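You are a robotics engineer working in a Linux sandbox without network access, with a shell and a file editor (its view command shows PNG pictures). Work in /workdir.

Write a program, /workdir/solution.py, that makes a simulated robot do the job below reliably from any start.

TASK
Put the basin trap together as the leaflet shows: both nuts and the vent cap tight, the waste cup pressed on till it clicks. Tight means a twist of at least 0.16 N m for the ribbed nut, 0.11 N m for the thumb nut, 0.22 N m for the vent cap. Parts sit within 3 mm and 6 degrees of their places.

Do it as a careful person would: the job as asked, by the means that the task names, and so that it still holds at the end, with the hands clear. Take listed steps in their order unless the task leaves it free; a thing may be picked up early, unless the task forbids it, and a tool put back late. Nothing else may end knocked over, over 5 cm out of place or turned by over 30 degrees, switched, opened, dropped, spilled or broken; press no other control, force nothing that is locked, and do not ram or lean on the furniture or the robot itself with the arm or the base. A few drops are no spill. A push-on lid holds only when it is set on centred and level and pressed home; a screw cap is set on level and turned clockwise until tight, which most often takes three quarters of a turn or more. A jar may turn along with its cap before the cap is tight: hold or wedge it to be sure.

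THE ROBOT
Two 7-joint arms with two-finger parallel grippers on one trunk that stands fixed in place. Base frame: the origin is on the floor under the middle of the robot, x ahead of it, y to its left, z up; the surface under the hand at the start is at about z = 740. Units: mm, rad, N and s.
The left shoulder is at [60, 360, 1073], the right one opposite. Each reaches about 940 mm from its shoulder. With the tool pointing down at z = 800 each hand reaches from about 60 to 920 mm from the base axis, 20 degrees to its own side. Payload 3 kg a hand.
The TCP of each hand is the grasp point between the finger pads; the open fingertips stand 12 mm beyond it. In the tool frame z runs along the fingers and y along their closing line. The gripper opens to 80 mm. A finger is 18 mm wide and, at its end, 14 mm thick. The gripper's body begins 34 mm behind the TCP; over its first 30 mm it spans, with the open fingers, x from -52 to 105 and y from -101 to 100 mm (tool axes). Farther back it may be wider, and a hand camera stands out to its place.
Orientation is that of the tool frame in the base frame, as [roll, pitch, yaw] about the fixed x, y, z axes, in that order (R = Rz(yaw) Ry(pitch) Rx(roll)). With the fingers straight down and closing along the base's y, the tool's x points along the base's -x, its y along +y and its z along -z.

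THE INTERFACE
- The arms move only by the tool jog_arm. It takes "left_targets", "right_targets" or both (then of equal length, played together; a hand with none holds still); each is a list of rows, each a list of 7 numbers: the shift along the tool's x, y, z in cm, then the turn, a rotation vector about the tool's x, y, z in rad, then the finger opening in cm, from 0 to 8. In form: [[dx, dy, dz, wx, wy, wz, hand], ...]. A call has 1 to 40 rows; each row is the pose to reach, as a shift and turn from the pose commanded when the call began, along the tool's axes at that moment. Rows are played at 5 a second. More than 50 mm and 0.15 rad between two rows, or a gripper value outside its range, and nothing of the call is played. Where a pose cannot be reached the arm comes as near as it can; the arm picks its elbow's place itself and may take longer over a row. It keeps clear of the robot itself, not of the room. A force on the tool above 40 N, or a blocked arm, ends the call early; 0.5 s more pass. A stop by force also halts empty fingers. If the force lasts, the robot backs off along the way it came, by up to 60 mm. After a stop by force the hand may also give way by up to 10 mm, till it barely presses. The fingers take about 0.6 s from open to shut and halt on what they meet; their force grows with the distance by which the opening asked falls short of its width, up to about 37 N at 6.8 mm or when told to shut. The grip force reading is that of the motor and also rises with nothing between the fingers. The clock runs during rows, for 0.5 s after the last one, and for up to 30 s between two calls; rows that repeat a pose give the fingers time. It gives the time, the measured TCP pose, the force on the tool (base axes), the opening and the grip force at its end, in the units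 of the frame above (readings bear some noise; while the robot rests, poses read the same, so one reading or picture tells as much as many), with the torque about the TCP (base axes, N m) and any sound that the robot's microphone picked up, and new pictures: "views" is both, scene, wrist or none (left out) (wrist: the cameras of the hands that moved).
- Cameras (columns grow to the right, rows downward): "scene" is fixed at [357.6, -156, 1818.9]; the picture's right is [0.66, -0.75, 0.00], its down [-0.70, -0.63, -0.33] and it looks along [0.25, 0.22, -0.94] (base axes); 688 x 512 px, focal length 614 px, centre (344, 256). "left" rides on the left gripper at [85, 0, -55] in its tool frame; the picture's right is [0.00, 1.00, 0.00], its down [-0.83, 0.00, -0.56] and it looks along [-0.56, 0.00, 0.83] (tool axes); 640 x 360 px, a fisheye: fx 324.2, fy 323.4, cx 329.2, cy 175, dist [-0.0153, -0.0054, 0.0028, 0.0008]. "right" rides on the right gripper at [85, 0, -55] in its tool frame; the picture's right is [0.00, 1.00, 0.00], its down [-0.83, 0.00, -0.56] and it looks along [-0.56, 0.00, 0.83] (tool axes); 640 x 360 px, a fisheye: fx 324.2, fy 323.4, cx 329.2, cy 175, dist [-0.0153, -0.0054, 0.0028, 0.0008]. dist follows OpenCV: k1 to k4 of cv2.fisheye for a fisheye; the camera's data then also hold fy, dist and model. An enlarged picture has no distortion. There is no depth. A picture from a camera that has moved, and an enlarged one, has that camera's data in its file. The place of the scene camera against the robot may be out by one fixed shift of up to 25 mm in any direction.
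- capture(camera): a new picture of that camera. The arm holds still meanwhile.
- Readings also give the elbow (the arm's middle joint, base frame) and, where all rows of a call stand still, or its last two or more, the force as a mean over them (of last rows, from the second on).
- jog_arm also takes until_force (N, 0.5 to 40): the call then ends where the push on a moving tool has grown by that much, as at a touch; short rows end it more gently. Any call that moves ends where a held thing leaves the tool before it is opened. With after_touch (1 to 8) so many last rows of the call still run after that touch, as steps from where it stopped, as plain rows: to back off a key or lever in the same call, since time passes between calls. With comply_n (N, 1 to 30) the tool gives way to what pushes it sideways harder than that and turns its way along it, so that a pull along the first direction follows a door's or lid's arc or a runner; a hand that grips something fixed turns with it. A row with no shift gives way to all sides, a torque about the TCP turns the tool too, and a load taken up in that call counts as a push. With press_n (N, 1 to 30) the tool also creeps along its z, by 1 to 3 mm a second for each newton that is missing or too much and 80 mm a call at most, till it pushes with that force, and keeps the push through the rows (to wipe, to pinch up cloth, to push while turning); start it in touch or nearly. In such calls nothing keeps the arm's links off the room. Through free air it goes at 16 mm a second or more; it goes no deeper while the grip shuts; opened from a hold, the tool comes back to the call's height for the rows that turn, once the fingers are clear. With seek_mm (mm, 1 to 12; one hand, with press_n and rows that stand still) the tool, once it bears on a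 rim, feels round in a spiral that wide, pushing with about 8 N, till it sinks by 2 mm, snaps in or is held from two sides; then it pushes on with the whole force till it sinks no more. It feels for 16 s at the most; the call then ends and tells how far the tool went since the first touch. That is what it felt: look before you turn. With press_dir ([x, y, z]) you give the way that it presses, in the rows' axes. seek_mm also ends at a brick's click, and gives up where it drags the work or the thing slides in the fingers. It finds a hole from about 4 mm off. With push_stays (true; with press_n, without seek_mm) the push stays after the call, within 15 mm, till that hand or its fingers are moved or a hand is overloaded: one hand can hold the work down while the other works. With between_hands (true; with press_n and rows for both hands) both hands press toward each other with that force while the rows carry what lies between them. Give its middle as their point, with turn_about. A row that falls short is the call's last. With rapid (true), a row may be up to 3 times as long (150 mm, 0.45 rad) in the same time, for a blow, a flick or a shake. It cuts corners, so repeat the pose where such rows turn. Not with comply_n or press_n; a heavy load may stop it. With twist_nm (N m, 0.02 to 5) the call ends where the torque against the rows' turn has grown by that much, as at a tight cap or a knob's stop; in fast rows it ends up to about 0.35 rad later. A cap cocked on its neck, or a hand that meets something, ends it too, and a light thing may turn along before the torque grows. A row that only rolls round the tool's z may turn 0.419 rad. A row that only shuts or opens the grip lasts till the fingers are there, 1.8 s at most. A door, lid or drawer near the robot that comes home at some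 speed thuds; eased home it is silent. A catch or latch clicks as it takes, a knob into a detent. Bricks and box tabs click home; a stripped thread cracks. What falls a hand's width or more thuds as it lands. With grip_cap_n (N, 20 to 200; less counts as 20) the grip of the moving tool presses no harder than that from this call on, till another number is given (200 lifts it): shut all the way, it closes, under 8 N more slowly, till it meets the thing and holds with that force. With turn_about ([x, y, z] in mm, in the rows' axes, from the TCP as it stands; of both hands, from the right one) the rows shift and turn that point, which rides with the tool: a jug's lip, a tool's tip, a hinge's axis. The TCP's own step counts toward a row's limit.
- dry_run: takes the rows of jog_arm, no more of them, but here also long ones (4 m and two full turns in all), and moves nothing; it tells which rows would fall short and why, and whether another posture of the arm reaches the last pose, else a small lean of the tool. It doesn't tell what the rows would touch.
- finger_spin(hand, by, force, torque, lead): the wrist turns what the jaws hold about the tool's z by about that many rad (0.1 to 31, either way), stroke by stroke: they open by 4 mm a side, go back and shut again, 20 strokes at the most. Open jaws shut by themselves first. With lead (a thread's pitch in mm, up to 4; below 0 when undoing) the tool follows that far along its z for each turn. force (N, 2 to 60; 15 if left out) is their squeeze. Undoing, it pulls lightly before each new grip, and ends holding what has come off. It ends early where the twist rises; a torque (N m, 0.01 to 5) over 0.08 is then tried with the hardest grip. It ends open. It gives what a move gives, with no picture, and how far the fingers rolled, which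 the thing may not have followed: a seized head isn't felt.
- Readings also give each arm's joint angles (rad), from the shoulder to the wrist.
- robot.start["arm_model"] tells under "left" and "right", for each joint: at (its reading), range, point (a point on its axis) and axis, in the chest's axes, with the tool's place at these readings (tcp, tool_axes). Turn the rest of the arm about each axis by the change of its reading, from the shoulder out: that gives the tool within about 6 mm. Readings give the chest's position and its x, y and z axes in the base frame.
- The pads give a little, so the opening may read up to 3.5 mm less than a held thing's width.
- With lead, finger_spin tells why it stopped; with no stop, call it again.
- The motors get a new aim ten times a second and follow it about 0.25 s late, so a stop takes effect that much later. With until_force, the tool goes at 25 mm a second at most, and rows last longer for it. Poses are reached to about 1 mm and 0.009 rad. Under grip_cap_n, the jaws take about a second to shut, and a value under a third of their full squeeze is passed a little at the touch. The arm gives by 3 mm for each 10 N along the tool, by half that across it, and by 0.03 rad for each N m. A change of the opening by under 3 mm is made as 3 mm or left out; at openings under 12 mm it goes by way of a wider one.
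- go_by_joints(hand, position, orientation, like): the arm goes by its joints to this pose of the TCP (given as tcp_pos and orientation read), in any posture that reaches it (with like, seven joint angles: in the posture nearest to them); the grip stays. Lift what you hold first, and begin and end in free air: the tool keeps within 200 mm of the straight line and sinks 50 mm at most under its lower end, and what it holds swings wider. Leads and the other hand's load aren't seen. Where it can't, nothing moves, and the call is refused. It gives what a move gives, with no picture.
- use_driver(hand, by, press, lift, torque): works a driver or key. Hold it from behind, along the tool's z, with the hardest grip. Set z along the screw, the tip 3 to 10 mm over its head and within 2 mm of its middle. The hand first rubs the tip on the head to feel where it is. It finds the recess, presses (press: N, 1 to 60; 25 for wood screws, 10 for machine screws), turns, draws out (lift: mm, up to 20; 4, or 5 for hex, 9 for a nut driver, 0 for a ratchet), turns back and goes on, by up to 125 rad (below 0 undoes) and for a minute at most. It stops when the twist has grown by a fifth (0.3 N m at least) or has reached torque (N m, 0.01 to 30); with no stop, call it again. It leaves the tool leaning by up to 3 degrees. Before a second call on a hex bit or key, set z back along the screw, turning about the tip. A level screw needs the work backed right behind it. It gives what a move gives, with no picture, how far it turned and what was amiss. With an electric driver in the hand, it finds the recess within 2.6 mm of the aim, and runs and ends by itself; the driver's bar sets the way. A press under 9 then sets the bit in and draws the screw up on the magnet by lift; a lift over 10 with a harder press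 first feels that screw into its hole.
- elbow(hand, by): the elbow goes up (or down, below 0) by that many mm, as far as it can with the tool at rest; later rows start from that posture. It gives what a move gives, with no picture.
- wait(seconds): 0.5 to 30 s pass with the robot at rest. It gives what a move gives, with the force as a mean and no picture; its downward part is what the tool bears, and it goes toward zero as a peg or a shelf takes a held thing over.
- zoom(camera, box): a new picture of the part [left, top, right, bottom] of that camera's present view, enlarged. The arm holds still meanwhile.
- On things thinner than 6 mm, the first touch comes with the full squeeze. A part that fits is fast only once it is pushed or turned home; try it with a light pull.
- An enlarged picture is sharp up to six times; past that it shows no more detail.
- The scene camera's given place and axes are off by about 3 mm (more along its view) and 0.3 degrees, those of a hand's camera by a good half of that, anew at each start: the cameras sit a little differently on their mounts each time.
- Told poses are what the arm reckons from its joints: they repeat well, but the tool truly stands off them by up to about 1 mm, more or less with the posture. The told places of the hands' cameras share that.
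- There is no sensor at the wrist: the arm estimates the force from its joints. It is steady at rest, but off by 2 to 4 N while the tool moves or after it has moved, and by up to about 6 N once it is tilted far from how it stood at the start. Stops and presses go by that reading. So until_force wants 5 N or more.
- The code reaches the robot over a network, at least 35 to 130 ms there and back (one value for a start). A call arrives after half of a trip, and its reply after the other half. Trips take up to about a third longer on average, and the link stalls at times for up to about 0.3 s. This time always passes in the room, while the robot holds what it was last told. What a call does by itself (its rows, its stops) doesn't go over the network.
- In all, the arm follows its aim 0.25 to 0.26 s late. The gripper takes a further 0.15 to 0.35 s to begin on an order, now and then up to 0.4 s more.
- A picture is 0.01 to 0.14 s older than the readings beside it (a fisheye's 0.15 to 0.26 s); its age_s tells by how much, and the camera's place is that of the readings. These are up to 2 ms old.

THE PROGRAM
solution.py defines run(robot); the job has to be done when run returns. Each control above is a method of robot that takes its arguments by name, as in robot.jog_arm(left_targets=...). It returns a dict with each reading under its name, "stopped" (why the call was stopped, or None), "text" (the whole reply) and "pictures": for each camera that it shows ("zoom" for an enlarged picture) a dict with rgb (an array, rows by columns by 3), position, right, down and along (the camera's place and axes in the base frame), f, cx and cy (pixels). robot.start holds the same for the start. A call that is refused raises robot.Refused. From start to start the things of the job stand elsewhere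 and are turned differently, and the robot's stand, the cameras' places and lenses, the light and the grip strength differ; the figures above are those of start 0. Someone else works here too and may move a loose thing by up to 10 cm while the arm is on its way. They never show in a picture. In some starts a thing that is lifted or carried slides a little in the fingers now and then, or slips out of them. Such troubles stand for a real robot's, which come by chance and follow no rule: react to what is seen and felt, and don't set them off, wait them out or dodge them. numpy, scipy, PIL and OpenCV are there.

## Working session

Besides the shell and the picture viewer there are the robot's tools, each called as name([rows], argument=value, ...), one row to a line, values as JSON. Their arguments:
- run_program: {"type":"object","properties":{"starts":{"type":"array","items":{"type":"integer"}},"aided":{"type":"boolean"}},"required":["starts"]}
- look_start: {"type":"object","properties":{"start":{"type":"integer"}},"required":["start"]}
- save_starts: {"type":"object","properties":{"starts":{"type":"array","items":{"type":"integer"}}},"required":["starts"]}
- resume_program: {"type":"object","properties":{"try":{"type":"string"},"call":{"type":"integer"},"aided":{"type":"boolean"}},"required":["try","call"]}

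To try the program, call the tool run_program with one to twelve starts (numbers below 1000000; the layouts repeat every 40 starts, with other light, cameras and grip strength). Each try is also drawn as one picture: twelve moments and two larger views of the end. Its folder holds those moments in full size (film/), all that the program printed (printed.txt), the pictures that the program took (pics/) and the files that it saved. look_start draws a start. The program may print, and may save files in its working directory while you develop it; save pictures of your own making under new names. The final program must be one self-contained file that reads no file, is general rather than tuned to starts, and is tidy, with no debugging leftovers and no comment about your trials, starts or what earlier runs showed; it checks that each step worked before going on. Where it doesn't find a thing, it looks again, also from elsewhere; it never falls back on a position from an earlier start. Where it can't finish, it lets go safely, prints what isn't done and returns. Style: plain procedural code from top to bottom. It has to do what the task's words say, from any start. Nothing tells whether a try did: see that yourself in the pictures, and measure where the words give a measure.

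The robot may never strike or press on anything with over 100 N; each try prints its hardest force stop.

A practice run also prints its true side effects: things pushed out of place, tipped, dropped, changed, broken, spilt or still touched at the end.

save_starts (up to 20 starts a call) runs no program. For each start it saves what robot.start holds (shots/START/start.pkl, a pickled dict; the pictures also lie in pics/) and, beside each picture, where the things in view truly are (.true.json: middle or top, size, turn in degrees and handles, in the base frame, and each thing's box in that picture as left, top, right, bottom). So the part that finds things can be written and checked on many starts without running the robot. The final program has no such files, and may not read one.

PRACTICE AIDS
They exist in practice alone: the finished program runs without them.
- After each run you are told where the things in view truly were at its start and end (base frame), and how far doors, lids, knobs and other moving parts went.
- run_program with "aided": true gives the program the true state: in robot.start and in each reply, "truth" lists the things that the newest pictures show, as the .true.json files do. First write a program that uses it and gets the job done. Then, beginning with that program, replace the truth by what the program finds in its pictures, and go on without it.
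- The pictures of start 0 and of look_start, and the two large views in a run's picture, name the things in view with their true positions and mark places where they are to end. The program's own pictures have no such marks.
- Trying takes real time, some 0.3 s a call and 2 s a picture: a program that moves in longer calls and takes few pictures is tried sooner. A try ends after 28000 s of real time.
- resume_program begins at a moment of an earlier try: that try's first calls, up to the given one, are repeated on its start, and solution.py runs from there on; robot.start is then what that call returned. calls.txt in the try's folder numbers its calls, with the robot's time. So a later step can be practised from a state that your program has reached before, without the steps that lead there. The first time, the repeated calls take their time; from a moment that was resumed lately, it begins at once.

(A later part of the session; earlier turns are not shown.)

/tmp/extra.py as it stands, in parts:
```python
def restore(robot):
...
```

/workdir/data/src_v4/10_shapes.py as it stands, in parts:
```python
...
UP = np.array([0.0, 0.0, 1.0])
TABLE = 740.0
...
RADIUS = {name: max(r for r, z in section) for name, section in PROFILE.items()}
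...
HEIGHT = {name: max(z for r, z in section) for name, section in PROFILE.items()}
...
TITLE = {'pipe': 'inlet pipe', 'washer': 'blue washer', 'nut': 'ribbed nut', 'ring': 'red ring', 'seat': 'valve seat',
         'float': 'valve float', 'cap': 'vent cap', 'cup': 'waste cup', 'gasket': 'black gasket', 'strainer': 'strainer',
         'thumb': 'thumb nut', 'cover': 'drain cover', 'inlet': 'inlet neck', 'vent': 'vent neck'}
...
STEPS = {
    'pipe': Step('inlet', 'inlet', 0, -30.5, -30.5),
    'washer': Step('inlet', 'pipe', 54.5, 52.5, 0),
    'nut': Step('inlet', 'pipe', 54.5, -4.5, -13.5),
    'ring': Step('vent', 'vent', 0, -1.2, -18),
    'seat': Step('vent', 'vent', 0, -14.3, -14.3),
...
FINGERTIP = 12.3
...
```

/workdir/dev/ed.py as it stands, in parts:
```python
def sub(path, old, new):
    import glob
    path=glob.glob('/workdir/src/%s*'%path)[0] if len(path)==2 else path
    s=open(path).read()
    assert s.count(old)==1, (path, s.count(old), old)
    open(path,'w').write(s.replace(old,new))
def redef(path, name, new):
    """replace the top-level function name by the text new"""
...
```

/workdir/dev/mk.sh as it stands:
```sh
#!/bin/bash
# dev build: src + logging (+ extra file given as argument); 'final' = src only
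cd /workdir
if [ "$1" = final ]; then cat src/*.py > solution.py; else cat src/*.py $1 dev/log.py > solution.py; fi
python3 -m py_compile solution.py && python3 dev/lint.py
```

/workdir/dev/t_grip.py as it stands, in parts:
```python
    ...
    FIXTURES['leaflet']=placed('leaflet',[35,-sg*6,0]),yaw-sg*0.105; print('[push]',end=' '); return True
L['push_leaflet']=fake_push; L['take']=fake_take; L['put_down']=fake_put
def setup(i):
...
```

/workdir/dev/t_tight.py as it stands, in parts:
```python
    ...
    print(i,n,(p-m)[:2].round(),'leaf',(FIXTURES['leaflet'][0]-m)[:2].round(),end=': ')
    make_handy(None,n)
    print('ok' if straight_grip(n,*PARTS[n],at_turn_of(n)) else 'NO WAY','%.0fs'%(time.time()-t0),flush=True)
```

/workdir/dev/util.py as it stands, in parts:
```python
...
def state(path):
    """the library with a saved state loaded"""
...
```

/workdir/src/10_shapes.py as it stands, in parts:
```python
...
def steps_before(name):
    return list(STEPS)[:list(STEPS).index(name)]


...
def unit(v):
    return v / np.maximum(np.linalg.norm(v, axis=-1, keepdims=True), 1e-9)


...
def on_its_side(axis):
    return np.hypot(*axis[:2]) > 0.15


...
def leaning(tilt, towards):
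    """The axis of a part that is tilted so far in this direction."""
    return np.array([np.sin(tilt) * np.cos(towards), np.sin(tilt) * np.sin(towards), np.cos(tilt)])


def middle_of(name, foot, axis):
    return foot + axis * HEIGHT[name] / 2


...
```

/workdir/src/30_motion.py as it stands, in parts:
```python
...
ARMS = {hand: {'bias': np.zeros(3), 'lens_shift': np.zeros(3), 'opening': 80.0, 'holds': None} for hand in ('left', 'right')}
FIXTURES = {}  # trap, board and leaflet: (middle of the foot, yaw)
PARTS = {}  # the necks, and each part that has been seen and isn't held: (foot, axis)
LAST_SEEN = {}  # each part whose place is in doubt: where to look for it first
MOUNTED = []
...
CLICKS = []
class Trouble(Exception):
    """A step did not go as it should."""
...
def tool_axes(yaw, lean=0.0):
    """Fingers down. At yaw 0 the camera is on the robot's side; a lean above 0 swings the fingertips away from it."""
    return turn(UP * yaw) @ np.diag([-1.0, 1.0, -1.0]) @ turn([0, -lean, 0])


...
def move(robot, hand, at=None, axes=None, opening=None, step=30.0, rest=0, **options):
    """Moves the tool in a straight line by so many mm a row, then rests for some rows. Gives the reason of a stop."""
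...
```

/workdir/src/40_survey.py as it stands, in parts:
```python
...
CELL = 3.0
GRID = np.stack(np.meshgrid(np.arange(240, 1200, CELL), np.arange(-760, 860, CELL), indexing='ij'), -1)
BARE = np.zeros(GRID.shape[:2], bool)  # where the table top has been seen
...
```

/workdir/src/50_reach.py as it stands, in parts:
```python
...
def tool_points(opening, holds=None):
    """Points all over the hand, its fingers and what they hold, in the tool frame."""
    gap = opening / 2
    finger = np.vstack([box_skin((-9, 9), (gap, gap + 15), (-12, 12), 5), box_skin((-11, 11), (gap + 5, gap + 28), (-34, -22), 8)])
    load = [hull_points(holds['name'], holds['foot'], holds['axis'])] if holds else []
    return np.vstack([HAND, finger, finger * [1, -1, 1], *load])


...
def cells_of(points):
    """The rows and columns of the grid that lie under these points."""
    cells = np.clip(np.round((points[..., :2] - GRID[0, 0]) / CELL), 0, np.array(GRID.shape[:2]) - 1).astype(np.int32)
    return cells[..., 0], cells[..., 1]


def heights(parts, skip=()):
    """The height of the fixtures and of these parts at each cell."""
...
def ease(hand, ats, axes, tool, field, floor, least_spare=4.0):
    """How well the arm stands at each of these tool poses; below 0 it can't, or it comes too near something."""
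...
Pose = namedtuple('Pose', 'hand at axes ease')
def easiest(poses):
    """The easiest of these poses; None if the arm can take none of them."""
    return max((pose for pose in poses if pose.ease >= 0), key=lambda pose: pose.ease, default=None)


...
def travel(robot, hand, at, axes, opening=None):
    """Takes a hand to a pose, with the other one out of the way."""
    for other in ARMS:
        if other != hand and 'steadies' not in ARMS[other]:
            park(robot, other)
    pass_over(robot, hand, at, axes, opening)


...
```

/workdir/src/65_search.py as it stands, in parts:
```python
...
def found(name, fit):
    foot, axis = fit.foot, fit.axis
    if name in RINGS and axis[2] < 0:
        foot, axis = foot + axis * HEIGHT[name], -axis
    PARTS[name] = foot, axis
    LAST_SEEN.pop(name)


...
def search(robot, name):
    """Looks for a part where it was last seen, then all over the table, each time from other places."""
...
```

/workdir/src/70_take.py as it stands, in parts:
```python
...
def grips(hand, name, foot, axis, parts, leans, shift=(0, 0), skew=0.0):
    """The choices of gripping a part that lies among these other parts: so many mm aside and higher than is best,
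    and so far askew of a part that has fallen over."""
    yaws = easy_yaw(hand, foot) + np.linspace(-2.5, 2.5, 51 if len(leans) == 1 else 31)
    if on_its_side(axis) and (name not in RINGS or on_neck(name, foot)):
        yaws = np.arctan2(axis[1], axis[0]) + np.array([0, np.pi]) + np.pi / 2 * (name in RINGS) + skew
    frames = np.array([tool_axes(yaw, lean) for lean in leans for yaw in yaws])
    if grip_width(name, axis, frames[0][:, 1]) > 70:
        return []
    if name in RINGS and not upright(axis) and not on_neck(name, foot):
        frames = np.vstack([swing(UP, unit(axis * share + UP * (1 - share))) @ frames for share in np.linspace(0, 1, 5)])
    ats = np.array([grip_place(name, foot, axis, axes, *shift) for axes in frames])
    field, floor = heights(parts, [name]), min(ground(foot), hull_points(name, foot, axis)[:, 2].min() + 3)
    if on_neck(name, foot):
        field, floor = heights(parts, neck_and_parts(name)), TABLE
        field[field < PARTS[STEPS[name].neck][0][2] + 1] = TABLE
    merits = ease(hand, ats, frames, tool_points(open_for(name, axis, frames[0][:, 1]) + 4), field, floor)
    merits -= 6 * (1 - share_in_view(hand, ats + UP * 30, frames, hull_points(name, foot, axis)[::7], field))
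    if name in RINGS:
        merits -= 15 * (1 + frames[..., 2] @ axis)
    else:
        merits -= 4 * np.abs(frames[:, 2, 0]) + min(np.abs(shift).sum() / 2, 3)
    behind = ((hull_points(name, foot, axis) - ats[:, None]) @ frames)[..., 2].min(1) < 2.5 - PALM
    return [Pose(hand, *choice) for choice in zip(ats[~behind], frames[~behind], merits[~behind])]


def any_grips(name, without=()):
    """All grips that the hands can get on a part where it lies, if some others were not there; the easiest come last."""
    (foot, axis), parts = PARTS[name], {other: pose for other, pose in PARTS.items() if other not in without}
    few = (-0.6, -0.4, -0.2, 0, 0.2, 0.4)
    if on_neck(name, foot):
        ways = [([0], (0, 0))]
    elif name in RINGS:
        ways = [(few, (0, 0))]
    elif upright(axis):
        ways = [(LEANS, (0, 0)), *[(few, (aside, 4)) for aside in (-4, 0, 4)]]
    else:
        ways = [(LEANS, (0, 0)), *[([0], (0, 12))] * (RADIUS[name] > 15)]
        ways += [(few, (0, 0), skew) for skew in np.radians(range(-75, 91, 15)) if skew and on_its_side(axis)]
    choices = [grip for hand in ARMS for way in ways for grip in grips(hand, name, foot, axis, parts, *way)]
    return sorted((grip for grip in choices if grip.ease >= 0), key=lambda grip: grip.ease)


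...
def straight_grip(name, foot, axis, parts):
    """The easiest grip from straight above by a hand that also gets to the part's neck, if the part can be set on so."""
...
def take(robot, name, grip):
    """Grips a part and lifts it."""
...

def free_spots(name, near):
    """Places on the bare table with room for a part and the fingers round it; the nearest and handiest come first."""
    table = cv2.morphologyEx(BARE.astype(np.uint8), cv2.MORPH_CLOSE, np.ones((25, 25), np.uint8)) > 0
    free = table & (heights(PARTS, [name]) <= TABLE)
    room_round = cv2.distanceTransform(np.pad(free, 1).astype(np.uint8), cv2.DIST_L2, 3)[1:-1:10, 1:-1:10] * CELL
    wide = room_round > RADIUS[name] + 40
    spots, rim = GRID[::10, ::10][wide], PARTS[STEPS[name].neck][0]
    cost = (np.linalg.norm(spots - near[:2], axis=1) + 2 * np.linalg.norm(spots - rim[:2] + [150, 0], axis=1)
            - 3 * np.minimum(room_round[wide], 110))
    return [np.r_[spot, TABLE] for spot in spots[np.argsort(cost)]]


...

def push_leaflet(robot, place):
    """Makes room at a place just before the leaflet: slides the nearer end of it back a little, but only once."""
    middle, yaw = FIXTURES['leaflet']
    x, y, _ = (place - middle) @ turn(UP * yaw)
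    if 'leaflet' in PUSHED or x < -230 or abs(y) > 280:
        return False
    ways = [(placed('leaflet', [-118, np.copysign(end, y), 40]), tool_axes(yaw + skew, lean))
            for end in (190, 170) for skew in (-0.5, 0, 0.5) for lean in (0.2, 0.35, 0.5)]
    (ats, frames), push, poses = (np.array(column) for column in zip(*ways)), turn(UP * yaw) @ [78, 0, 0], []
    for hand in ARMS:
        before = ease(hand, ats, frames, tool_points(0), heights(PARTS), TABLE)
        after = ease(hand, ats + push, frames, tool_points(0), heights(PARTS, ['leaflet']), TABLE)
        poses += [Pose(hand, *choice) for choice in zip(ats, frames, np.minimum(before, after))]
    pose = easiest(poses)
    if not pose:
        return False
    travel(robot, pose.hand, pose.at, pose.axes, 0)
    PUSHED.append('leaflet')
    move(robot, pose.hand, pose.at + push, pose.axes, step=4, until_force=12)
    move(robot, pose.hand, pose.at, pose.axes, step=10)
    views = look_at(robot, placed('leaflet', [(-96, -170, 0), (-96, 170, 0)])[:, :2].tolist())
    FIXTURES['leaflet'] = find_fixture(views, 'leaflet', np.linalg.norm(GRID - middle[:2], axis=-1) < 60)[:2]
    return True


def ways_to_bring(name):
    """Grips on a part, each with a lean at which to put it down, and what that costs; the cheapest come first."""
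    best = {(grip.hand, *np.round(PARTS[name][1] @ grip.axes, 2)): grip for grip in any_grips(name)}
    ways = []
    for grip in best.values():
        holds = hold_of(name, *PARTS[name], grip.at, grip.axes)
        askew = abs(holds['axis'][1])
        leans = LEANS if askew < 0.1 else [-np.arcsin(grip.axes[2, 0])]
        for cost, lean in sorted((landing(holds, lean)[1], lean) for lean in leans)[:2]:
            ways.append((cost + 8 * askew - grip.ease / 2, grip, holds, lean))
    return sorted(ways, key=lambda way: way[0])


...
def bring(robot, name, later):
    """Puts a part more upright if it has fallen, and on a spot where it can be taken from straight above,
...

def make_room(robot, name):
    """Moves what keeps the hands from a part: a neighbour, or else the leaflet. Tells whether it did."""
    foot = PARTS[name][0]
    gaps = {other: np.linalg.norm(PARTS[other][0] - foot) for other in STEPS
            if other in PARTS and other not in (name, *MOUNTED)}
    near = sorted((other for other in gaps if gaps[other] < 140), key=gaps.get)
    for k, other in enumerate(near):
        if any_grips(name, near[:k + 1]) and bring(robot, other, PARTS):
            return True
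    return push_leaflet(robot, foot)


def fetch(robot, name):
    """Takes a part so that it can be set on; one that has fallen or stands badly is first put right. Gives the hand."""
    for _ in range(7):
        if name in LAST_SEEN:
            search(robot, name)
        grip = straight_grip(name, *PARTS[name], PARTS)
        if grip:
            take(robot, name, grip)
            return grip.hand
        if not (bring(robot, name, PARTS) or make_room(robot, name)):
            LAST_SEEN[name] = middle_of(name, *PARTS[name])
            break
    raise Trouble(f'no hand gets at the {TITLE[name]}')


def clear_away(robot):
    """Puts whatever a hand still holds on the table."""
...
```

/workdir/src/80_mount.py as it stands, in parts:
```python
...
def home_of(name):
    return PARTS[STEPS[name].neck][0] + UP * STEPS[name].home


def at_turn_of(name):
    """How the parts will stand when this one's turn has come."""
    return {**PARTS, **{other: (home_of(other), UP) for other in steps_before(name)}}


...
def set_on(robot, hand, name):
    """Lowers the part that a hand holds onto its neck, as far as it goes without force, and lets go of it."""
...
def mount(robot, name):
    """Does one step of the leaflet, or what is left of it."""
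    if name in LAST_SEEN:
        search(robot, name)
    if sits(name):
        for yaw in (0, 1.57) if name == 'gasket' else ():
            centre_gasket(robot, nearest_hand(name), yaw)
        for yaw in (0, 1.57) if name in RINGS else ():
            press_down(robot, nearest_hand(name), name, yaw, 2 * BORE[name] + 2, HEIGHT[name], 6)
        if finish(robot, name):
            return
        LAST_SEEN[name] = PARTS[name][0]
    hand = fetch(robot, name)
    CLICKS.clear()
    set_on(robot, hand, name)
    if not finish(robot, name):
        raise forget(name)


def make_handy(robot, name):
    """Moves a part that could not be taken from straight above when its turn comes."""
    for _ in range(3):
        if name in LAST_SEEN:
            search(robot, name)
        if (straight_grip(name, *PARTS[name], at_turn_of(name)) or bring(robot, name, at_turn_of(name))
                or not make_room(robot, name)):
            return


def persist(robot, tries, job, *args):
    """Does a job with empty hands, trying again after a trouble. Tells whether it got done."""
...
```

```bash
cd /workdir; cp -r src data/src_v5; python3 - <<'E'
import sys; sys.path.insert(0,'dev')
from ed import *
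sub('70','''def any_grips(name, without=()):
    """All grips that the hands can get on a part where it lies, if some others were not there; the easiest come last."""
    (foot, axis), parts = PARTS[name], {other: pose for other, pose in PARTS.items() if other not in without}
    few = (-0.6, -0.4, -0.2, 0, 0.2, 0.4)
''','''def any_grips(name, parts):
    """All grips that the hands can get on a part when the parts lie as given; the easiest come last."""
    (foot, axis), few = parts[name], (-0.6, -0.4, -0.2, 0, 0.2, 0.4)
''')
sub('70',"*[(few, (aside, 4)) for aside in (-4, 0, 4)]]","*[(few + (-0.1, 0.1), (aside, 4)) for aside in (-6, -3, 0, 3, 6)]]")
sub('70',"merits -= 4 * np.abs(frames[:, 2, 0]) + min(np.abs(shift).sum() / 2, 3)","merits -= 4 * np.abs(frames[:, 2, 0]) + abs(shift[0]) / 2 + min(shift[1] / 2, 3)")
sub('70',"for grip in any_grips(name)}","for grip in any_grips(name, PARTS)}")
redef('70','free_spots','''def room_on_table(name):
    """For each cell, how far it is to the table's edge or to anything on it but this part."""
    table = cv2.morphologyEx(BARE.astype(np.uint8), cv2.MORPH_CLOSE, np.ones((25, 25), np.uint8)) > 0
    free = table & (heights(PARTS, [name]) <= TABLE)
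    return cv2.distanceTransform(np.pad(free, 1).astype(np.uint8), cv2.DIST_L2, 3)[1:-1, 1:-1] * CELL


def free_spots(name, near):
    """Places on the bare table with room for a part and the fingers round it; the nearest and handiest come first."""
    room_round = room_on_table(name)[::10, ::10]
    wide = room_round > RADIUS[name] + 40
    spots, rim = GRID[::10, ::10][wide], PARTS[STEPS[name].neck][0]
    cost = (np.linalg.norm(spots - near[:2], axis=1) + 2 * np.linalg.norm(spots - rim[:2] + [150, 0], axis=1)
            - 3 * np.minimum(room_round[wide], 110))
    return [np.r_[spot, TABLE] for spot in spots[np.argsort(cost)]]
''')
sub('70','''def push_leaflet(robot, place):''','''def shove(robot, name):
    """Slides a fallen part lengthwise, with the back of a finger, to where it can be gripped. Tells whether it did."""
    (foot, axis), field, room_round = PARTS[name], heights(PARTS, [name]), room_on_table(name)
    middle, yaw, half = middle_of(name, foot, axis), np.arctan2(axis[1], axis[0]), HEIGHT[name] / 2
    frames = np.array([tool_axes(yaw + side * np.pi / 2, lean) for side in (-1, 1) for lean in np.linspace(-0.8, 0.8, 9)])
    under = np.r_[middle[:2], TABLE + 3] + UP * (FINGERTIP * -frames[:, 2, 2:] + 9 * np.abs(frames[:, 2, :1]))
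    for length, way in ((length, side * leaning(np.pi / 2, yaw)) for length in range(40, 241, 40) for side in (-1, 1)):
        ats, steps = under - way * (half + 32), np.linspace(0, length, length // 20 + 1)[:, None] * way
        if room_round[cells_of(middle + half * way + steps)].min() < 0.6 * RADIUS[name]:
            continue
        poses = [Pose(hand, *choice) for hand in ARMS for choice in zip(ats, frames, np.min(
            [ease(hand, ats + step, frames, tool_points(0), field, TABLE) for step in steps], 0))]
        pose = easiest(poses)
        if pose and len(any_grips(name, {**PARTS, name: (foot + way * (length - 20), axis)})) > 5:
            travel(robot, pose.hand, pose.at + UP * 20, pose.axes, 0)
            LAST_SEEN[name] = middle + way * (length - 10)
            if not move(robot, pose.hand, pose.at, pose.axes, step=5, until_force=8):
                move(robot, pose.hand, pose.at + way * length, pose.axes, step=4, until_force=10)
            PARTS[name] = foot + way * (length - 10), axis
            move(robot, pose.hand, ARMS[pose.hand]['at'] - 10 * way + UP * 10, pose.axes, step=5)
            return True
    return False


def push_leaflet(robot, place):''')
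redef('70','make_room','''def make_room(robot, name):
    """Moves a neighbour that keeps the hands from a part, or the part itself, or the leaflet. Tells whether it did."""
    foot, axis = PARTS[name]
    gaps = {other: np.linalg.norm(PARTS[other][0] - foot) for other in STEPS
            if other in PARTS and other not in (name, *MOUNTED)}
    rest = dict(PARTS)
    for other in sorted((other for other in gaps if gaps[other] < 140), key=gaps.get):
        del rest[other]
        if any_grips(name, rest) and bring(robot, other, PARTS):
            return True
    return on_its_side(axis) and shove(robot, name) or push_leaflet(robot, foot)


def get_at(robot, name, later):
    """The grip on a part from straight above that is open once the parts stand as in later.

    A part that has fallen or stands badly is first put right."""
    for _ in range(7):
        if name in LAST_SEEN:
            search(robot, name)
        grip = straight_grip(name, *PARTS[name], {**PARTS, **later})
        if grip:
            return grip
        if not (bring(robot, name, {**PARTS, **later}) or make_room(robot, name)):
            LAST_SEEN[name] = middle_of(name, *PARTS[name])
            break
    raise Trouble(f'no hand gets at the {TITLE[name]}')
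''')
redef('70','fetch','')
sub('80','''    hand = fetch(robot, name)
    CLICKS.clear()
    set_on(robot, hand, name)
''','''    grip = get_at(robot, name, {})
    take(robot, name, grip)
    CLICKS.clear()
    set_on(robot, grip.hand, name)
''')
redef('80','make_handy','''def make_handy(robot, name):
    """Moves a part that could not be taken from straight above once those before it are mounted."""
    get_at(robot, name, {other: (home_of(other), UP) for other in steps_before(name)})
''')
redef('80','at_turn_of','')
E
cat dev/ed.py dev/rs.sh; grep -n "at_turn_of\|fetch" -r src dev/*.py | head -20; dev/mk.sh; tail -32 src/70_take.py; head -20 src/80_mount.py
```

```text
def sub(path, old, new):
    import glob
    path=glob.glob('/workdir/src/%s*'%path)[0] if len(path)==2 else path
    s=open(path).read()
    assert s.count(old)==1, (path, s.count(old), old)
    open(path,'w').write(s.replace(old,new))
def redef(path, name, new):
    """replace the top-level function name by the text new"""
    import glob, re
    path=glob.glob('/workdir/src/%s*'%path)[0]
    s=open(path).read()
    m=re.search(r'^def %s\(.*?(?=^\S|\Z)'%name, s[s.index('def %s('%name):].replace('def %s('%name,'def %s('%name,1), re.S|re.M)
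    a=s.index('def %s('%name); rest=s[a+4:]; e=re.search(r'^\S',rest[rest.index('\n'):],re.M)
    b=a+4+rest.index('\n')+e.start() if e else len(s)
    open(path,'w').write(s[:a]+(new.strip('\n')+'\n\n\n' if new.strip() else '')+s[b:])
#!/bin/bash
# dev/rs.sh TRY CALL [TRY CALL ...] < extra : dev build with those states inlined; extra defines run() and calls restore(robot)
cd /workdir
python3 - "$@" > /tmp/extra.py <<'PY'
import sys,base64,zlib
a=sys.argv[1:]
b=[(int(c),base64.b64encode(zlib.compress(open('/workdir/runs/%s/state_%s.pkl'%(t,c),'rb').read())).decode()) for t,c in zip(a[::2],a[1::2])]
print('''
def restore(robot):
    import pickle,base64,zlib
    all_=[(c,pickle.loads(zlib.decompress(base64.b64decode(b)))) for c,b in %r]
    c,s=min(all_,key=lambda cs:sum(np.linalg.norm(cs[1]['ARMS'][h]['at']-robot.start[h+'_tcp_pos']) for h in ARMS if h+'_tcp_pos' in robot.start))
    for h in ARMS: ARMS[h].update(s['ARMS'][h])
    FIXTURES.update(s['FIXTURES']); PARTS.update(s['PARTS']); LAST_SEEN.update(s['LAST_SEEN']); MOUNTED.extend(s['MOUNTED'])
    BARE[:]=np.unpackbits(s['BARE'])[:BARE.size].reshape(BARE.shape)>0
    [ARMS[h].setdefault('aim',ARMS[h]['at']) for h in ARMS]; note(robot.start); _c[0]=c
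'''%b)
PY
cat >> /tmp/extra.py
dev/mk.sh /tmp/extra.py
dev/t_tight.py:23:    print('ok' if straight_grip(n,*PARTS[n],at_turn_of(n)) else 'NO WAY','%.0fs'%(time.time()-t0),flush=True)
dev/x_drop.py:24:    hand=fetch(robot,name); arm=ARMS[hand]
unused: []
longest line 124
            return True
    return on_its_side(axis) and shove(robot, name) or push_leaflet(robot, foot)


def get_at(robot, name, later):
    """The grip on a part from straight above that is open once the parts stand as in later.

    A part that has fallen or stands badly is first put right."""
    for _ in range(7):
        if name in LAST_SEEN:
            search(robot, name)
        grip = straight_grip(name, *PARTS[name], {**PARTS, **later})
        if grip:
            return grip
        if not (bring(robot, name, {**PARTS, **later}) or make_room(robot, name)):
            LAST_SEEN[name] = middle_of(name, *PARTS[name])
            break
    raise Trouble(f'no hand gets at the {TITLE[name]}')


def clear_away(robot):
    """Puts whatever a hand still holds on the table."""
    for hand, arm in ARMS.items():
        if arm['holds']:
            lean = min(LEANS, key=lambda lean: landing(arm['holds'], lean)[1])
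            downs = (stand(hand, arm['holds'], spot, lean) for spot in free_spots(arm['holds']['name'], arm['at'])[:60])
            down = next(filter(None, downs), None)
            if not down:
                raise Trouble(f"there is no room to put the {TITLE[arm['holds']['name']]} down")
            put_down(robot, down)


# ---------------------------------------------------------------- putting together

def home_of(name):
    return PARTS[STEPS[name].neck][0] + UP * STEPS[name].home


def sits(name):
    """Tells whether a part is on its neck at least as far as the hand brings it."""
    (foot, axis), step = PARTS[name], STEPS[name]
    off, tilt = foot - PARTS[step.neck][0], tilt_of(axis)
    centred = np.hypot(*off[:2]) < (8 if name == 'gasket' else 4.5)
    return centred and (tilt < 0.3 or name in RINGS) and off[2] + RADIUS[name] * np.sin(tilt) < step.set_on + 3


def set_on(robot, hand, name):
    """Lowers the part that a hand holds onto its neck, as far as it goes without force, and lets go of it."""
    arm, step, hook = ARMS[hand], STEPS[name], HOOK.get(name, 0)
    rim, guide = PARTS[step.neck][0], PARTS[step.guide][0]
    aim = np.r_[guide[:2], rim[2] + step.clear]
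    axes = max(over_neck(hand, name, PARTS, -np.sign(arm['holds']['foot'][1])), key=lambda pose: pose.ease).axes
```

```bash
cd /workdir; sed -i '$d' src/70_take.py; tail -c 60 src/70_take.py | xxd | tail -2; python3 - <<'E'
s=open('/workdir/src/70_take.py').read().rstrip('\n')+'\n\n\n'; open('/workdir/src/70_take.py','w').write(s)
s=open('/workdir/src/80_mount.py').read().lstrip('\n'); open('/workdir/src/80_mount.py','w').write(s)
s=open('dev/t_grip.py').read()
s=s.replace("L['push_leaflet']=fake_push;","""def fake_search(robot,name): LAST_SEEN.pop(name)
_mh=make_handy
def make_handy(robot,name):
    try: _mh(robot,name); return True
    except Trouble: LAST_SEEN.clear(); return False
L['search']=fake_search; L['push_leaflet']=fake_push;""")
open('dev/t_grip.py','w').write(s)
s=open('dev/t_tight.py').read()
s=s.replace("    make_handy(None,n)\n","").replace("straight_grip(n,*PARTS[n],at_turn_of(n))","make_handy(None,n)")
open('dev/t_tight.py','w').write(s)
s=open('dev/x_drop.py').read()
s=s.replace("hand=fetch(robot,name); arm=ARMS[hand]","grip=get_at(robot,name,{}); take(robot,name,grip); hand=grip.hand; arm=ARMS[hand]")
open('dev/x_drop.py','w').write(s)
E
for f in src/*.py; do echo "$f: $(head -c 30 $f | head -1 | cut -c1-20) | trailing newlines $(tail -c 4 $f | tr -cd '\n' | wc -c)"; done; python3 dev/t_grip.py 3; cat > /tmp/l3.py <<'E'
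import sys,time; sys.path.insert(0,'dev')
from util import *
L=state('047_start283/state_64.pkl'); globals().update(L)
for x in range(656,665,1): print(x,[len(any_grips('thumb',{**PARTS,'thumb':(np.array([x,y,740.]),UP)})) for y in (-106,-103,-100)])
L=state('044_start179/state_323.pkl'); globals().update(L)
print(PARTS.get('pipe'),LAST_SEEN,FIXTURES)
L['travel']=lambda *a:print('travel',a[1:3],a[3][:,2]); L['move']=lambda *a,**k:print('move',a[1:3])
t=time.time(); print(len(any_grips('pipe',PARTS)),shove(None,'pipe'),time.time()-t)
E
python3 /tmp/l3.py
```

```text
src/10_shapes.py: """Puts the basin tr | trailing newlines 3
src/20_fit.py: # ------------------ | trailing newlines 3
src/30_motion.py: # ------------------ | trailing newlines 3
src/40_survey.py: # ------------------ | trailing newlines 3
src/50_reach.py: # ------------------ | trailing newlines 3
src/60_look.py: # ------------------ | trailing newlines 3
src/65_search.py: # ------------------ | trailing newlines 3
src/70_take.py: # ------------------ | trailing newlines 3
src/80_mount.py: # ------------------ | trailing newlines 1
3 [591. -79.]: [push] [bring thumb right lean 0.10 -> [ 450. -100.  740.] tilt 0.00] pipe:l wash:l nut:l ring:l seat:r floa:r cap:r cup:l gask:l stra:l thum:r (holder left 6 ways, dir [-0.1  -0.99 -0.07]) cove:r 24s
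656 [0, 0, 0]
657 [0, 0, 0]
658 [1, 2, 1]
659 [2, 3, 4]
660 [2, 4, 5]
661 [3, 4, 6]
662 [4, 6, 10]
663 [3, 8, 11]
664 [8, 11, 12]
(array([573.87, 164.96, 756.38]), array([-0.09, -1.  , -0.01])) {'pipe': array([570.19, 122.62, 756.14])} {'trap': (array([638.99, 119.42, 740.  ]), np.float64(0.001343700545314595)), 'board': (array([684., 437., 740.]), np.float64(0.03490658503988659)), 'leaflet': (array([882.,  92., 740.]), np.float64(-0.17453292519943295))}
0 False 4.181679725646973bash: xxd: command not found
```

```bash
cd /workdir; cat > /tmp/l3.py <<'E'
import sys,time; sys.path.insert(0,'dev')
from util import *
L=state('044_start179/state_323.pkl'); globals().update(L); name='pipe'
print({k:v[0].round() for k,v in PARTS.items()})
(foot, axis), field, room_round = PARTS[name], heights(PARTS, [name]), room_on_table(name)
middle, yaw, half = middle_of(name, foot, axis), np.arctan2(axis[1], axis[0]), HEIGHT[name] / 2
frames = np.array([tool_axes(yaw + side * np.pi / 2, lean) for side in (-1, 1) for lean in np.linspace(-0.8, 0.8, 9)])
under = np.r_[middle[:2], TABLE + 3] + UP * (FINGERTIP * -frames[:, 2, 2:] + 9 * np.abs(frames[:, 2, :1]))
for length, way in ((length, side * leaning(np.pi / 2, yaw)) for length in range(40, 241, 40) for side in (-1, 1)):
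    ats, steps = under - way * (half + 32), np.linspace(0, length, length // 20 + 1)[:, None] * way
    print(length,way,room_round[cells_of(middle + half * way + steps)].round(),[np.min([ease(hand, ats + step, frames, tool_points(0), field, TABLE) for step in steps], 0).max().round() for hand in ARMS],len(any_grips(name, {**PARTS, name: (foot + way * (length - 20), axis)})))
E
python3 /tmp/l3.py
```

```text
{'nut': array([579., 419., 740.]), 'ring': array([682., 562., 757.]), 'seat': array([493., 137., 740.]), 'float': array([ 469., -186.,  740.]), 'cap': array([ 574., -278.,  740.]), 'cup': array([546., 272., 740.]), 'gasket': array([687., 400., 757.]), 'strainer': array([684., 485., 757.]), 'thumb': array([679., -96., 740.]), 'cover': array([514., -16., 740.]), 'inlet': array([639., 165., 865.]), 'vent': array([639.,  74., 885.]), 'washer': array([480., 350., 740.]), 'pipe': array([574., 165., 756.])}
40 [ 0.09  1.   -0.  ] [11.  9.  9.] [np.float64(21.0), np.float64(20.0)] 0
40 [-0.09 -1.    0.  ] [17. 20. 20.] [np.float64(-1.0), np.float64(-1.0)] 0
80 [ 0.09  1.   -0.  ] [11.  9.  9.  6. 16.] [np.float64(21.0), np.float64(20.0)] 0
80 [-0.09 -1.    0.  ] [17. 20. 20. 23. 24.] [np.float64(-1.0), np.float64(-1.0)] 0
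120 [ 0.09  1.   -0.  ] [11.  9.  9.  6. 16.  9. 14.] [np.float64(-1.0), np.float64(-1.0)] 0
120 [-0.09 -1.    0.  ] [17. 20. 20. 23. 24. 17. 22.] [np.float64(-1.0), np.float64(-1.0)] 12
160 [ 0.09  1.   -0.  ] [11.  9.  9.  6. 16.  9. 14. 22. 37.] [np.float64(-1.0), np.float64(-1.0)] 2
160 [-0.09 -1.    0.  ] [17. 20. 20. 23. 24. 17. 22. 32. 47.] [np.float64(-1.0), np.float64(-1.0)] 0
200 [ 0.09  1.   -0.  ] [11.  9.  9.  6. 16.  9. 14. 22. 37. 47. 28.] [np.float64(-1.0), np.float64(-1.0)] 0
200 [-0.09 -1.    0.  ] [17. 20. 20. 23. 24. 17. 22. 32. 47. 67. 83.] [np.float64(-1.0), np.float64(-1.0)] 44
240 [ 0.09  1.   -0.  ] [11.  9.  9.  6. 16.  9. 14. 22. 37. 47. 28. 12.  0.] [np.float64(-1.0), np.float64(-1.0)] 29
240 [-0.09 -1.    0.  ] [17. 20. 20. 23. 24. 17. 22. 32. 47. 67. 83. 83. 75.] [np.float64(-1.0), np.float64(-1.0)] 97
```

```bash
cd /workdir; python3 - <<'E'
import sys; sys.path.insert(0,'dev')
from ed import *
sub('70','''def room_on_table(name):
    """For each cell, how far it is to the table's edge or to anything on it but this part."""
    table = cv2.morphologyEx(BARE.astype(np.uint8), cv2.MORPH_CLOSE, np.ones((25, 25), np.uint8)) > 0
    free = table & (heights(PARTS, [name]) <= TABLE)
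''','''def room_on_table(field):
    """For each cell, how far it is to the table's edge or to anything that stands on it."""
    table = cv2.morphologyEx(BARE.astype(np.uint8), cv2.MORPH_CLOSE, np.ones((25, 25), np.uint8)) > 0
    free = table & (field <= TABLE)
''')
sub('70',"room_on_table(name)[::10, ::10]","room_on_table(heights(PARTS, [name]))[::10, ::10]")
redef('70','shove','''def way_to_shove(name, parts):
    """A pose behind a fallen part's end, and the stroke from there that slides it to where it can be gripped; or None."""
    (foot, axis), field = parts[name], heights(parts, [name])
    middle, yaw, half = middle_of(name, foot, axis), np.arctan2(axis[1], axis[0]), HEIGHT[name] / 2
    frames = np.array([tool_axes(yaw + side * np.pi / 2, lean) for side in (-1, 1) for lean in np.linspace(-0.8, 0.8, 9)])
    under = np.r_[middle[:2], TABLE + 3] + UP * (FINGERTIP * -frames[:, 2, 2:] + 9 * np.abs(frames[:, 2, :1]))
    for length in range(40, 281, 40) if on_its_side(axis) else ():
        for way in (leaning(np.pi / 2, yaw), -leaning(np.pi / 2, yaw)):
            ats, steps = under - way * (half + 32), np.arange(0, length + 1, 20)[:, None] * way
            moved = {**parts, name: (foot + way * (length - 20), axis)}
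            if room_on_table(field)[cells_of(middle + half * way + steps)].min() > 5 and len(any_grips(name, moved)) > 5:
                merits = {hand: [ease(hand, ats + step, frames, tool_points(0), field, TABLE) for step in steps]
                          for hand in ARMS}
                pose = easiest(Pose(hand, *choice) for hand in ARMS for choice in zip(ats, frames, np.min(merits[hand], 0)))
                if pose:
                    return pose, steps[-1]


def shove(robot, name):
    """Slides a fallen part lengthwise with the back of a finger. Tells whether a way to do so was found."""
    way = way_to_shove(name, PARTS)
    if way:
        (hand, at, axes, _), stroke = way
        travel(robot, hand, at + UP * 20, axes, 0)
        if not move(robot, hand, at, axes, step=5, until_force=8):
            move(robot, hand, at + stroke, axes, step=4, until_force=10)
        PARTS[name] = PARTS[name][0] + (ARMS[hand]['at'] - at) * [1, 1, 0], PARTS[name][1]
        LAST_SEEN[name] = middle_of(name, *PARTS[name])
        move(robot, hand, ARMS[hand]['at'] + 10 * (UP - unit(stroke)), axes, step=5)
    return bool(way)
''')
redef('70','make_room','''def make_room(robot, name):
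    """Moves a part that no hand can grip, or else a neighbour that is in the way, or the leaflet. Tells whether it did."""
    middle, rest = middle_of(name, *PARTS[name]), dict(PARTS)
    if shove(robot, name):
        return True
    gaps = {other: np.linalg.norm(PARTS[other][0] - middle) for other in STEPS
            if other in PARTS and other not in (name, *MOUNTED)}
    for other in sorted((other for other in gaps if gaps[other] < 140 + HEIGHT[name]), key=gaps.get):
        del rest[other]
        if (any_grips(name, rest) or way_to_shove(name, rest)) and bring(robot, other, PARTS):
            return True
    return push_leaflet(robot, middle)
''')
E
dev/rs.sh 044_start179 323 <<'E'
def run(robot):
    restore(robot)
    persist(robot, 3, mount, 'pipe')
    print(MOUNTED)
E
grep -n "^32[0-9]" runs/044_start179/calls.txt | cut -c1-120| head -5
```

```text
unused: []
longest line 6052
320:320 584.9 s jog_arm
321:321 585.0 s capture
322:322 592.1 s jog_arm
323:323 592.2 s zoom
324:324 599.6 s jog_arm
```

resume_program(try="044_start179", call=323, aided=true)

```text
start 179: the program ran to its end; ended at 714 s after 27 calls; force stops 1, the hardest at 40 N; side effects: none; picture: runs/048_start179/film.png
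truly, at the start (base frame, mm): inlet pipe middle [469.0, 356.0, 782.0], turned -16.0 degrees; blue washer middle [690.0, 320.0, 761.0], turned -89.0 degrees; red ring middle [683.0, 560.0, 759.0], turned -89.0 degrees; valve seat middle [494.0, 134.0, 752.0], turned 4.0 degrees; valve float middle [469.0, -187.0, 756.0], turned -13.0 degrees; black gasket middle [688.0, 398.0, 760.0], turned -89.0 degrees; strainer middle [685.0, 483.0, 762.0], turned -89.0 degrees; drain cover middle [514.0, -18.0, 751.0], turned -68.0 degrees; ribbed nut middle [581.0, 417.0, 753.0], turned -151.0 degrees; vent cap middle [573.0, -280.0, 761.0], turned -92.0 degrees; waste cup middle [547.0, 270.0, 774.0], turned -6.0 degrees; thumb nut middle [679.0, -98.0, 746.0], turned -67.0 degrees; ribbed board middle [687.0, 438.0, 748.0], turned -89.0 degrees; leaflet middle [883.0, 89.0, 873.0], turned -100.0 degrees
truly, at the end (base frame, mm): inlet pipe middle [571.0, 123.0, 756.0], turned 175.0 degrees; blue washer middle [481.0, 350.0, 744.0], turned -90.0 degrees; red ring middle [683.0, 560.0, 759.0], turned -89.0 degrees; valve seat middle [487.0, 133.0, 752.0], turned 4.0 degrees; valve float middle [469.0, -187.0, 756.0], turned -13.0 degrees; black gasket middle [688.0, 398.0, 760.0], turned -89.0 degrees; strainer middle [685.0, 483.0, 762.0], turned -89.0 degrees; drain cover middle [514.0, -18.0, 751.0], turned -68.0 degrees; ribbed nut middle [581.0, 417.0, 753.0], turned -151.0 degrees; vent cap middle [573.0, -280.0, 761.0], turned -92.0 degrees; waste cup middle [547.0, 270.0, 774.0], turned -6.0 degrees; thumb nut middle [679.0, -98.0, 746.0], turned -67.0 degrees; leaflet middle [883.0, 89.0, 873.0], turned -100.0 degrees; ribbed board middle [687.0, 438.0, 748.0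], turned -89.0 degrees
Trouble: no hand gets at the inlet pipe.
Trouble: no hand gets at the inlet pipe.
Trouble: no hand gets at the inlet pipe.
[]
```

```bash
cd /workdir; grep -v examine runs/048_start179/log.txt | cut -c1-220; ls runs/048_start179
```

```text
[323 t0] == mount pipe
[323 t0] == search pipe
[330 t604]   -> pipe[567, -258, 740]0.38 washer[481, 352, 740]0.90 nut[580, 419, 740]0.75 ring[683, 560, 757]0.83 seat[486, 134, 740]0.94 float[468, -185, 740]0.95 cap[573, -277, 740]0.94 cup[546, 271, 740]0.85 gasket[68
[332 t612]   -> (array([574.06, 165.08, 756.39]), array([-0.09, -1.  , -0.01]))
[332 t612] == bring pipe
[332 t612]   -> False
[332 t612] !! TROUBLE in mount no hand gets at the inlet pipe
[332 t612] == mount pipe
[332 t612] == search pipe
[339 t654]   -> pipe[567, -258, 740]0.38 washer[481, 352, 740]0.91 nut[580, 419, 740]0.75 ring[684, 560, 757]0.80 seat[486, 134, 740]0.92 float[468, -185, 740]0.96 cap[573, -277, 740]0.94 cup[547, 271, 740]0.85 gasket[68
[341 t663]   -> (array([573.93, 165.12, 756.35]), array([-0.09, -1.  , -0.01]))
[341 t663] == bring pipe
[341 t663]   -> False
[341 t663] !! TROUBLE in mount no hand gets at the inlet pipe
[341 t663] == mount pipe
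[341 t663] == search pipe
[348 t704]   -> pipe[567, -255, 740]0.38 washer[481, 352, 740]0.90 nut[580, 419, 740]0.76 ring[684, 560, 757]0.83 seat[486, 134, 740]0.94 float[468, -184, 740]0.95 cap[573, -277, 740]0.95 cup[546, 271, 740]0.85 gasket[68
[350 t714]   -> (array([574.1 , 164.91, 756.37]), array([-0.09, -1.  , -0.01]))
[350 t714] == bring pipe
[350 t714]   -> False
[350 t714] !! TROUBLE in mount no hand gets at the inlet pipe
[350 t714] END mounted 0 real 339 s cpu 226 s
calls.pkl
calls.txt
film
film.png
fit_001_pipe.jpg
fit_001_pipe.pkl
fit_002_pipe.jpg
fit_002_pipe.pkl
fit_003_pipe.jpg
fit_003_pipe.pkl
fit_004_pipe.jpg
fit_004_pipe.pkl
fit_005_pipe.jpg
fit_005_pipe.pkl
fit_006_pipe.jpg
fit_006_pipe.pkl
fit_007_pipe.jpg
fit_007_pipe.pkl
fit_008_pipe.jpg
fit_008_pipe.pkl
fit_009_pipe.jpg
fit_009_pipe.pkl
fit_010_pipe.jpg
fit_010_pipe.pkl
fit_011_pipe.jpg
fit_011_pipe.pkl
fit_012_pipe.jpg
fit_012_pipe.pkl
fit_013_pipe.jpg
fit_013_pipe.pkl
fit_014_pipe.jpg
fit_014_pipe.pkl
fit_015_pipe.jpg
fit_015_pipe.pkl
fit_016_pipe.jpg
fit_016_pipe.pkl
fit_017_pipe.jpg
fit_017_pipe.pkl
fit_018_pipe.jpg
fit_018_pipe.pkl
fit_019_pipe.jpg
fit_019_pipe.pkl
fit_020_pipe.jpg
fit_020_pipe.pkl
fit_021_pipe.jpg
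fit_021_pipe.pkl
fit_022_pipe.jpg
fit_022_pipe.pkl
fit_023_pipe.jpg
fit_023_pipe.pkl
fit_024_pipe.jpg
fit_024_pipe.pkl
fit_025_pipe.jpg
fit_025_pipe.pkl
fit_026_pipe.jpg
fit_026_pipe.pkl
fit_027_pipe.jpg
fit_027_pipe.pkl
fit_028_pipe.jpg
fit_028_pipe.pkl
fit_029_pipe.jpg
fit_029_pipe.pkl
fit_030_pipe.jpg
fit_030_pipe.pkl
log.txt
pics
printed.txt
solution.py
state_323.pkl
state_332.pkl
state_341.pkl
state_350.pkl
view_001.jpg
view_001.pkl
view_002.jpg
view_002.pkl
view_003.jpg
view_003.pkl
view_004.jpg
view_004.pkl
view_005.jpg
view_005.pkl
view_006.jpg
view_006.pkl
view_007.jpg
view_007.pkl
view_008.jpg
view_008.pkl
view_009.jpg
view_009.pkl
```

```bash
cd /workdir; grep -n -i "force" runs/048_start179/calls.txt | head -3; grep -n "40 N\|force on" runs/044_start179/log.txt | cut -c1-200 | head -3; cat > /tmp/l3.py <<'E'
import sys,time; sys.path.insert(0,'dev')
from util import *
L=state('048_start179/state_332.pkl'); globals().update(L); name='pipe'
parts={k:v for k,v in PARTS.items() if k in('pipe','inlet','vent')}
(foot, axis), field = parts[name], heights(parts, [name])
middle, yaw, half = middle_of(name, foot, axis), np.arctan2(axis[1], axis[0]), HEIGHT[name] / 2
frames = np.array([tool_axes(yaw + side * np.pi / 2, lean) for side in (-1, 1) for lean in np.linspace(-0.8, 0.8, 9)])
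under = np.r_[middle[:2], TABLE + 3] + UP * (FINGERTIP * -frames[:, 2, 2:] + 9 * np.abs(frames[:, 2, :1]))
for way in (leaning(np.pi / 2, yaw), -leaning(np.pi / 2, yaw)):
    ats, steps = under - way * (half + 32), np.arange(0, 201, 20)[:, None] * way
    print(way,ats[0]); print(np.array([ease('right', ats + step, frames, tool_points(0), field, TABLE) for step in steps]).round().astype(int))
E
python3 /tmp/l3.py
```

```text
157:[201 t389] take<fetch  l [491.8 362.  752.4] w 15.6 F [0.9 0.9 3. ] {'until_force': 5} ['stopped in row 5 (left hand): the force on the tool passed its limit at 40 N (the readings are from after t
[-0.09 -1.    0.  ] [576.85 196.96 758.03]
[[-1 -1 -1 -1 -1 -1 -1 -1 -1 -1 -1 -1 -1 -1 -1 -1 -1 -1]
 [-1 -1 -1 -1 -1 -1 -1 -1 -1 -1 -1 -1 -1 -1 -1 -1 -1 -1]
 [-1 -1 -1 -1 -1 -1 -1 -1 -1 -1 -1 -1 -1 -1 -1 -1 -1 -1]
 [-1 -1 -1 -1 -1 -1 -1 -1 -1 -1 -1 -1 -1 -1 -1 -1 -1 -1]
 [21 -1 -1 -1 -1 -1 -1 -1 -1 -1 -1 -1 -1 -1 20 -1 -1 -1]
 [21 -1 -1 -1 -1 -1 -1 -1 -1 -1 -1 -1 -1 -1 20 20 -1 -1]
 [20 -1 -1 -1 -1 -1 -1 -1 -1 -1 -1 -1 -1 -1 20 20 -1 -1]
 [20 -1 -1 -1 -1 -1 -1 -1 -1 -1 -1 -1 -1 -1 22 22 -1 -1]
 [22 -1 -1 -1 -1 -1 -1 -1 -1 -1 -1 -1 -1 -1 23 23 -1 -1]
 [23 -1 -1 -1 -1 -1 -1 -1 -1 -1 -1 -1 -1 -1 23 23 -1 -1]
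 [23 -1 -1 -1 -1 -1 -1 -1 -1 -1 -1 -1 -1 21 23 23 -1 -1]]
[ 0.09  1.   -0.  ] [563.87  48.53 758.03]
[[22 -1 -1 -1 -1 -1 -1 -1 -1 -1 -1 -1 -1 -1 23 22 -1 -1]
 [20 -1 -1 -1 -1 -1 -1 -1 -1 -1 -1 -1 -1 -1 22 22 -1 -1]
 [21 -1 -1 -1 -1 -1 -1 -1 -1 -1 -1 -1 -1 -1 20 20 -1 -1]
 [21 -1 -1 -1 -1 -1 -1 -1 -1 -1 -1 -1 -1 -1 20 20 -1 -1]
 [-1 -1 -1 21 -1 -1 -1 -1 -1 -1 -1 -1 -1 -1 20 -1 -1 -1]
 [-1 -1 -1 -1 -1 -1 -1 -1 -1 -1 -1 -1 -1 -1 -1 -1 -1 -1]
 [-1 -1 -1 -1 -1 -1 -1 -1 -1 -1 -1 -1 -1 -1 -1 -1 -1 -1]
 [-1 -1 -1 -1 -1 -1 -1 -1 -1 -1 -1 -1 -1 -1 -1 -1 -1 -1]
 [-1 -1 -1 -1 -1 -1 -1 -1 -1 -1 -1 -1 -1 -1 -1 -1 -1 -1]
 [-1 -1 -1 -1 -1 -1 -1 -1 -1 -1 -1 -1 -1 -1 -1 -1 -1 -1]
 [-1 -1 -1 -1 -1 -1 -1 -1 -1 -1 -1 -1 -1 -1 -1 -1 -1 -1]]
```

```bash
cd /workdir; python3 - <<'E'
import sys; sys.path.insert(0,'dev')
from ed import *
redef('70','way_to_shove','''def way_to_shove(name, parts):
    """A pose behind a fallen part's end, and the stroke from there that slides it to where it can be gripped; or None."""
    (foot, axis), field = parts[name], heights(parts, [name])
    middle, yaw, half = middle_of(name, foot, axis), np.arctan2(axis[1], axis[0]), HEIGHT[name] / 2
    frames = np.array([tool_axes(yaw + side * np.pi / 2, lean) for side in (-1, 1) for lean in np.arange(-3, 4) / 5] * 3)
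    under = np.r_[middle[:2], TABLE + 3] + UP * (FINGERTIP * -frames[:, 2, 2:] + 9 * np.abs(frames[:, 2, :1]))
    under += np.repeat([0, -0.7, 0.7], 14)[:, None] * RADIUS[name] * leaning(np.pi / 2, yaw + np.pi / 2)
    for length in range(40, 281, 40) if on_its_side(axis) else ():
        for way in (leaning(np.pi / 2, yaw), -leaning(np.pi / 2, yaw)):
            ats, steps = under - way * (half + 32), np.arange(0, length + 1, 20)[:, None] * way
            moved = {**parts, name: (foot + way * (length - 20), axis)}
            if room_on_table(field)[cells_of(middle + half * way + steps)].min() > 5 and len(any_grips(name, moved)) > 5:
                merits = {hand: np.min([ease(hand, ats + step, frames, tool_points(0), field, TABLE) for step in steps], 0)
                          for hand in ARMS}
                pose = easiest(Pose(hand, *choice) for hand in ARMS for choice in zip(ats, frames, merits[hand]))
                if pose:
                    return pose, steps[-1]
''')
E
cat > /tmp/l3.py <<'E'
import sys,time; sys.path.insert(0,'dev')
from util import *
L=state('048_start179/state_332.pkl'); globals().update(L); name='pipe'
t=time.time(); print(way_to_shove(name,PARTS),time.time()-t)
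print(way_to_shove(name,{k:v for k,v in PARTS.items() if k not in('seat','cup')}),time.time()-t)
L['bring']=lambda r,n,l:print('bring',n) or True; L['push_leaflet']=lambda *a:print('push')
print(make_room(None,name),time.time()-t)
E
python3 /tmp/l3.py
```

```text
None 9.226731777191162
(Pose(hand='left', at=array([565.7 , 197.94, 756.84]), axes=array([[-0.98,  0.09,  0.2 ],
       [ 0.09,  1.  , -0.02],
       [-0.2 ,  0.  , -0.98]]), ease=np.float64(22.492542383965542)), array([ -10.46, -119.54,    0.  ])) 12.37570333480835
bring cup
True 46.83934211730957
```

```bash
cd /workdir; dev/rs.sh 044_start179 323 <<'E'
def run(robot):
    restore(robot)
    persist(robot, 3, mount, 'pipe')
    print(MOUNTED)
E
```

```text
unused: []
longest line 6052
```

resume_program(try="044_start179", call=323, aided=true)

```text
start 179: the program ran to its end; ended at 827 s after 82 calls; force stops 0; side effects: none; picture: runs/049_start179/film.png
truly, at the start (base frame, mm): inlet pipe middle [469.0, 356.0, 782.0], turned -16.0 degrees; blue washer middle [690.0, 320.0, 761.0], turned -89.0 degrees; red ring middle [683.0, 560.0, 759.0], turned -89.0 degrees; valve seat middle [494.0, 134.0, 752.0], turned 4.0 degrees; valve float middle [469.0, -187.0, 756.0], turned -13.0 degrees; black gasket middle [688.0, 398.0, 760.0], turned -89.0 degrees; strainer middle [685.0, 483.0, 762.0], turned -89.0 degrees; drain cover middle [514.0, -18.0, 751.0], turned -68.0 degrees; ribbed nut middle [581.0, 417.0, 753.0], turned -151.0 degrees; vent cap middle [573.0, -280.0, 761.0], turned -92.0 degrees; waste cup middle [547.0, 270.0, 774.0], turned -6.0 degrees; thumb nut middle [679.0, -98.0, 746.0], turned -67.0 degrees; ribbed board middle [687.0, 438.0, 748.0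], turned -89.0 degrees; leaflet middle [883.0, 89.0, 873.0], turned -100.0 degrees
truly, at the end (base frame, mm): inlet pipe middle [640.0, 165.0, 877.0], turned 51.0 degrees; blue washer middle [481.0, 350.0, 744.0], turned -90.0 degrees; red ring middle [683.0, 560.0, 759.0], turned -89.0 degrees; valve seat middle [488.0, 135.0, 752.0], turned 1.0 degrees; valve float middle [469.0, -187.0, 756.0], turned -13.0 degrees; black gasket middle [688.0, 398.0, 760.0], turned -89.0 degrees; strainer middle [685.0, 483.0, 762.0], turned -89.0 degrees; drain cover middle [514.0, -18.0, 751.0], turned -68.0 degrees; ribbed nut middle [581.0, 417.0, 753.0], turned -151.0 degrees; vent cap middle [573.0, -280.0, 761.0], turned -92.0 degrees; waste cup middle [510.0, 230.0, 774.0], turned -13.0 degrees; thumb nut middle [679.0, -98.0, 746.0], turned -67.0 degrees; leaflet middle [883.0, 89.0, 873.0], turned -100.0 degrees; ribbed board middle [687.0, 438.0, 748.0], turned -89.0 degrees
Trouble: the inlet pipe slipped out of the fingers.
['pipe']
```

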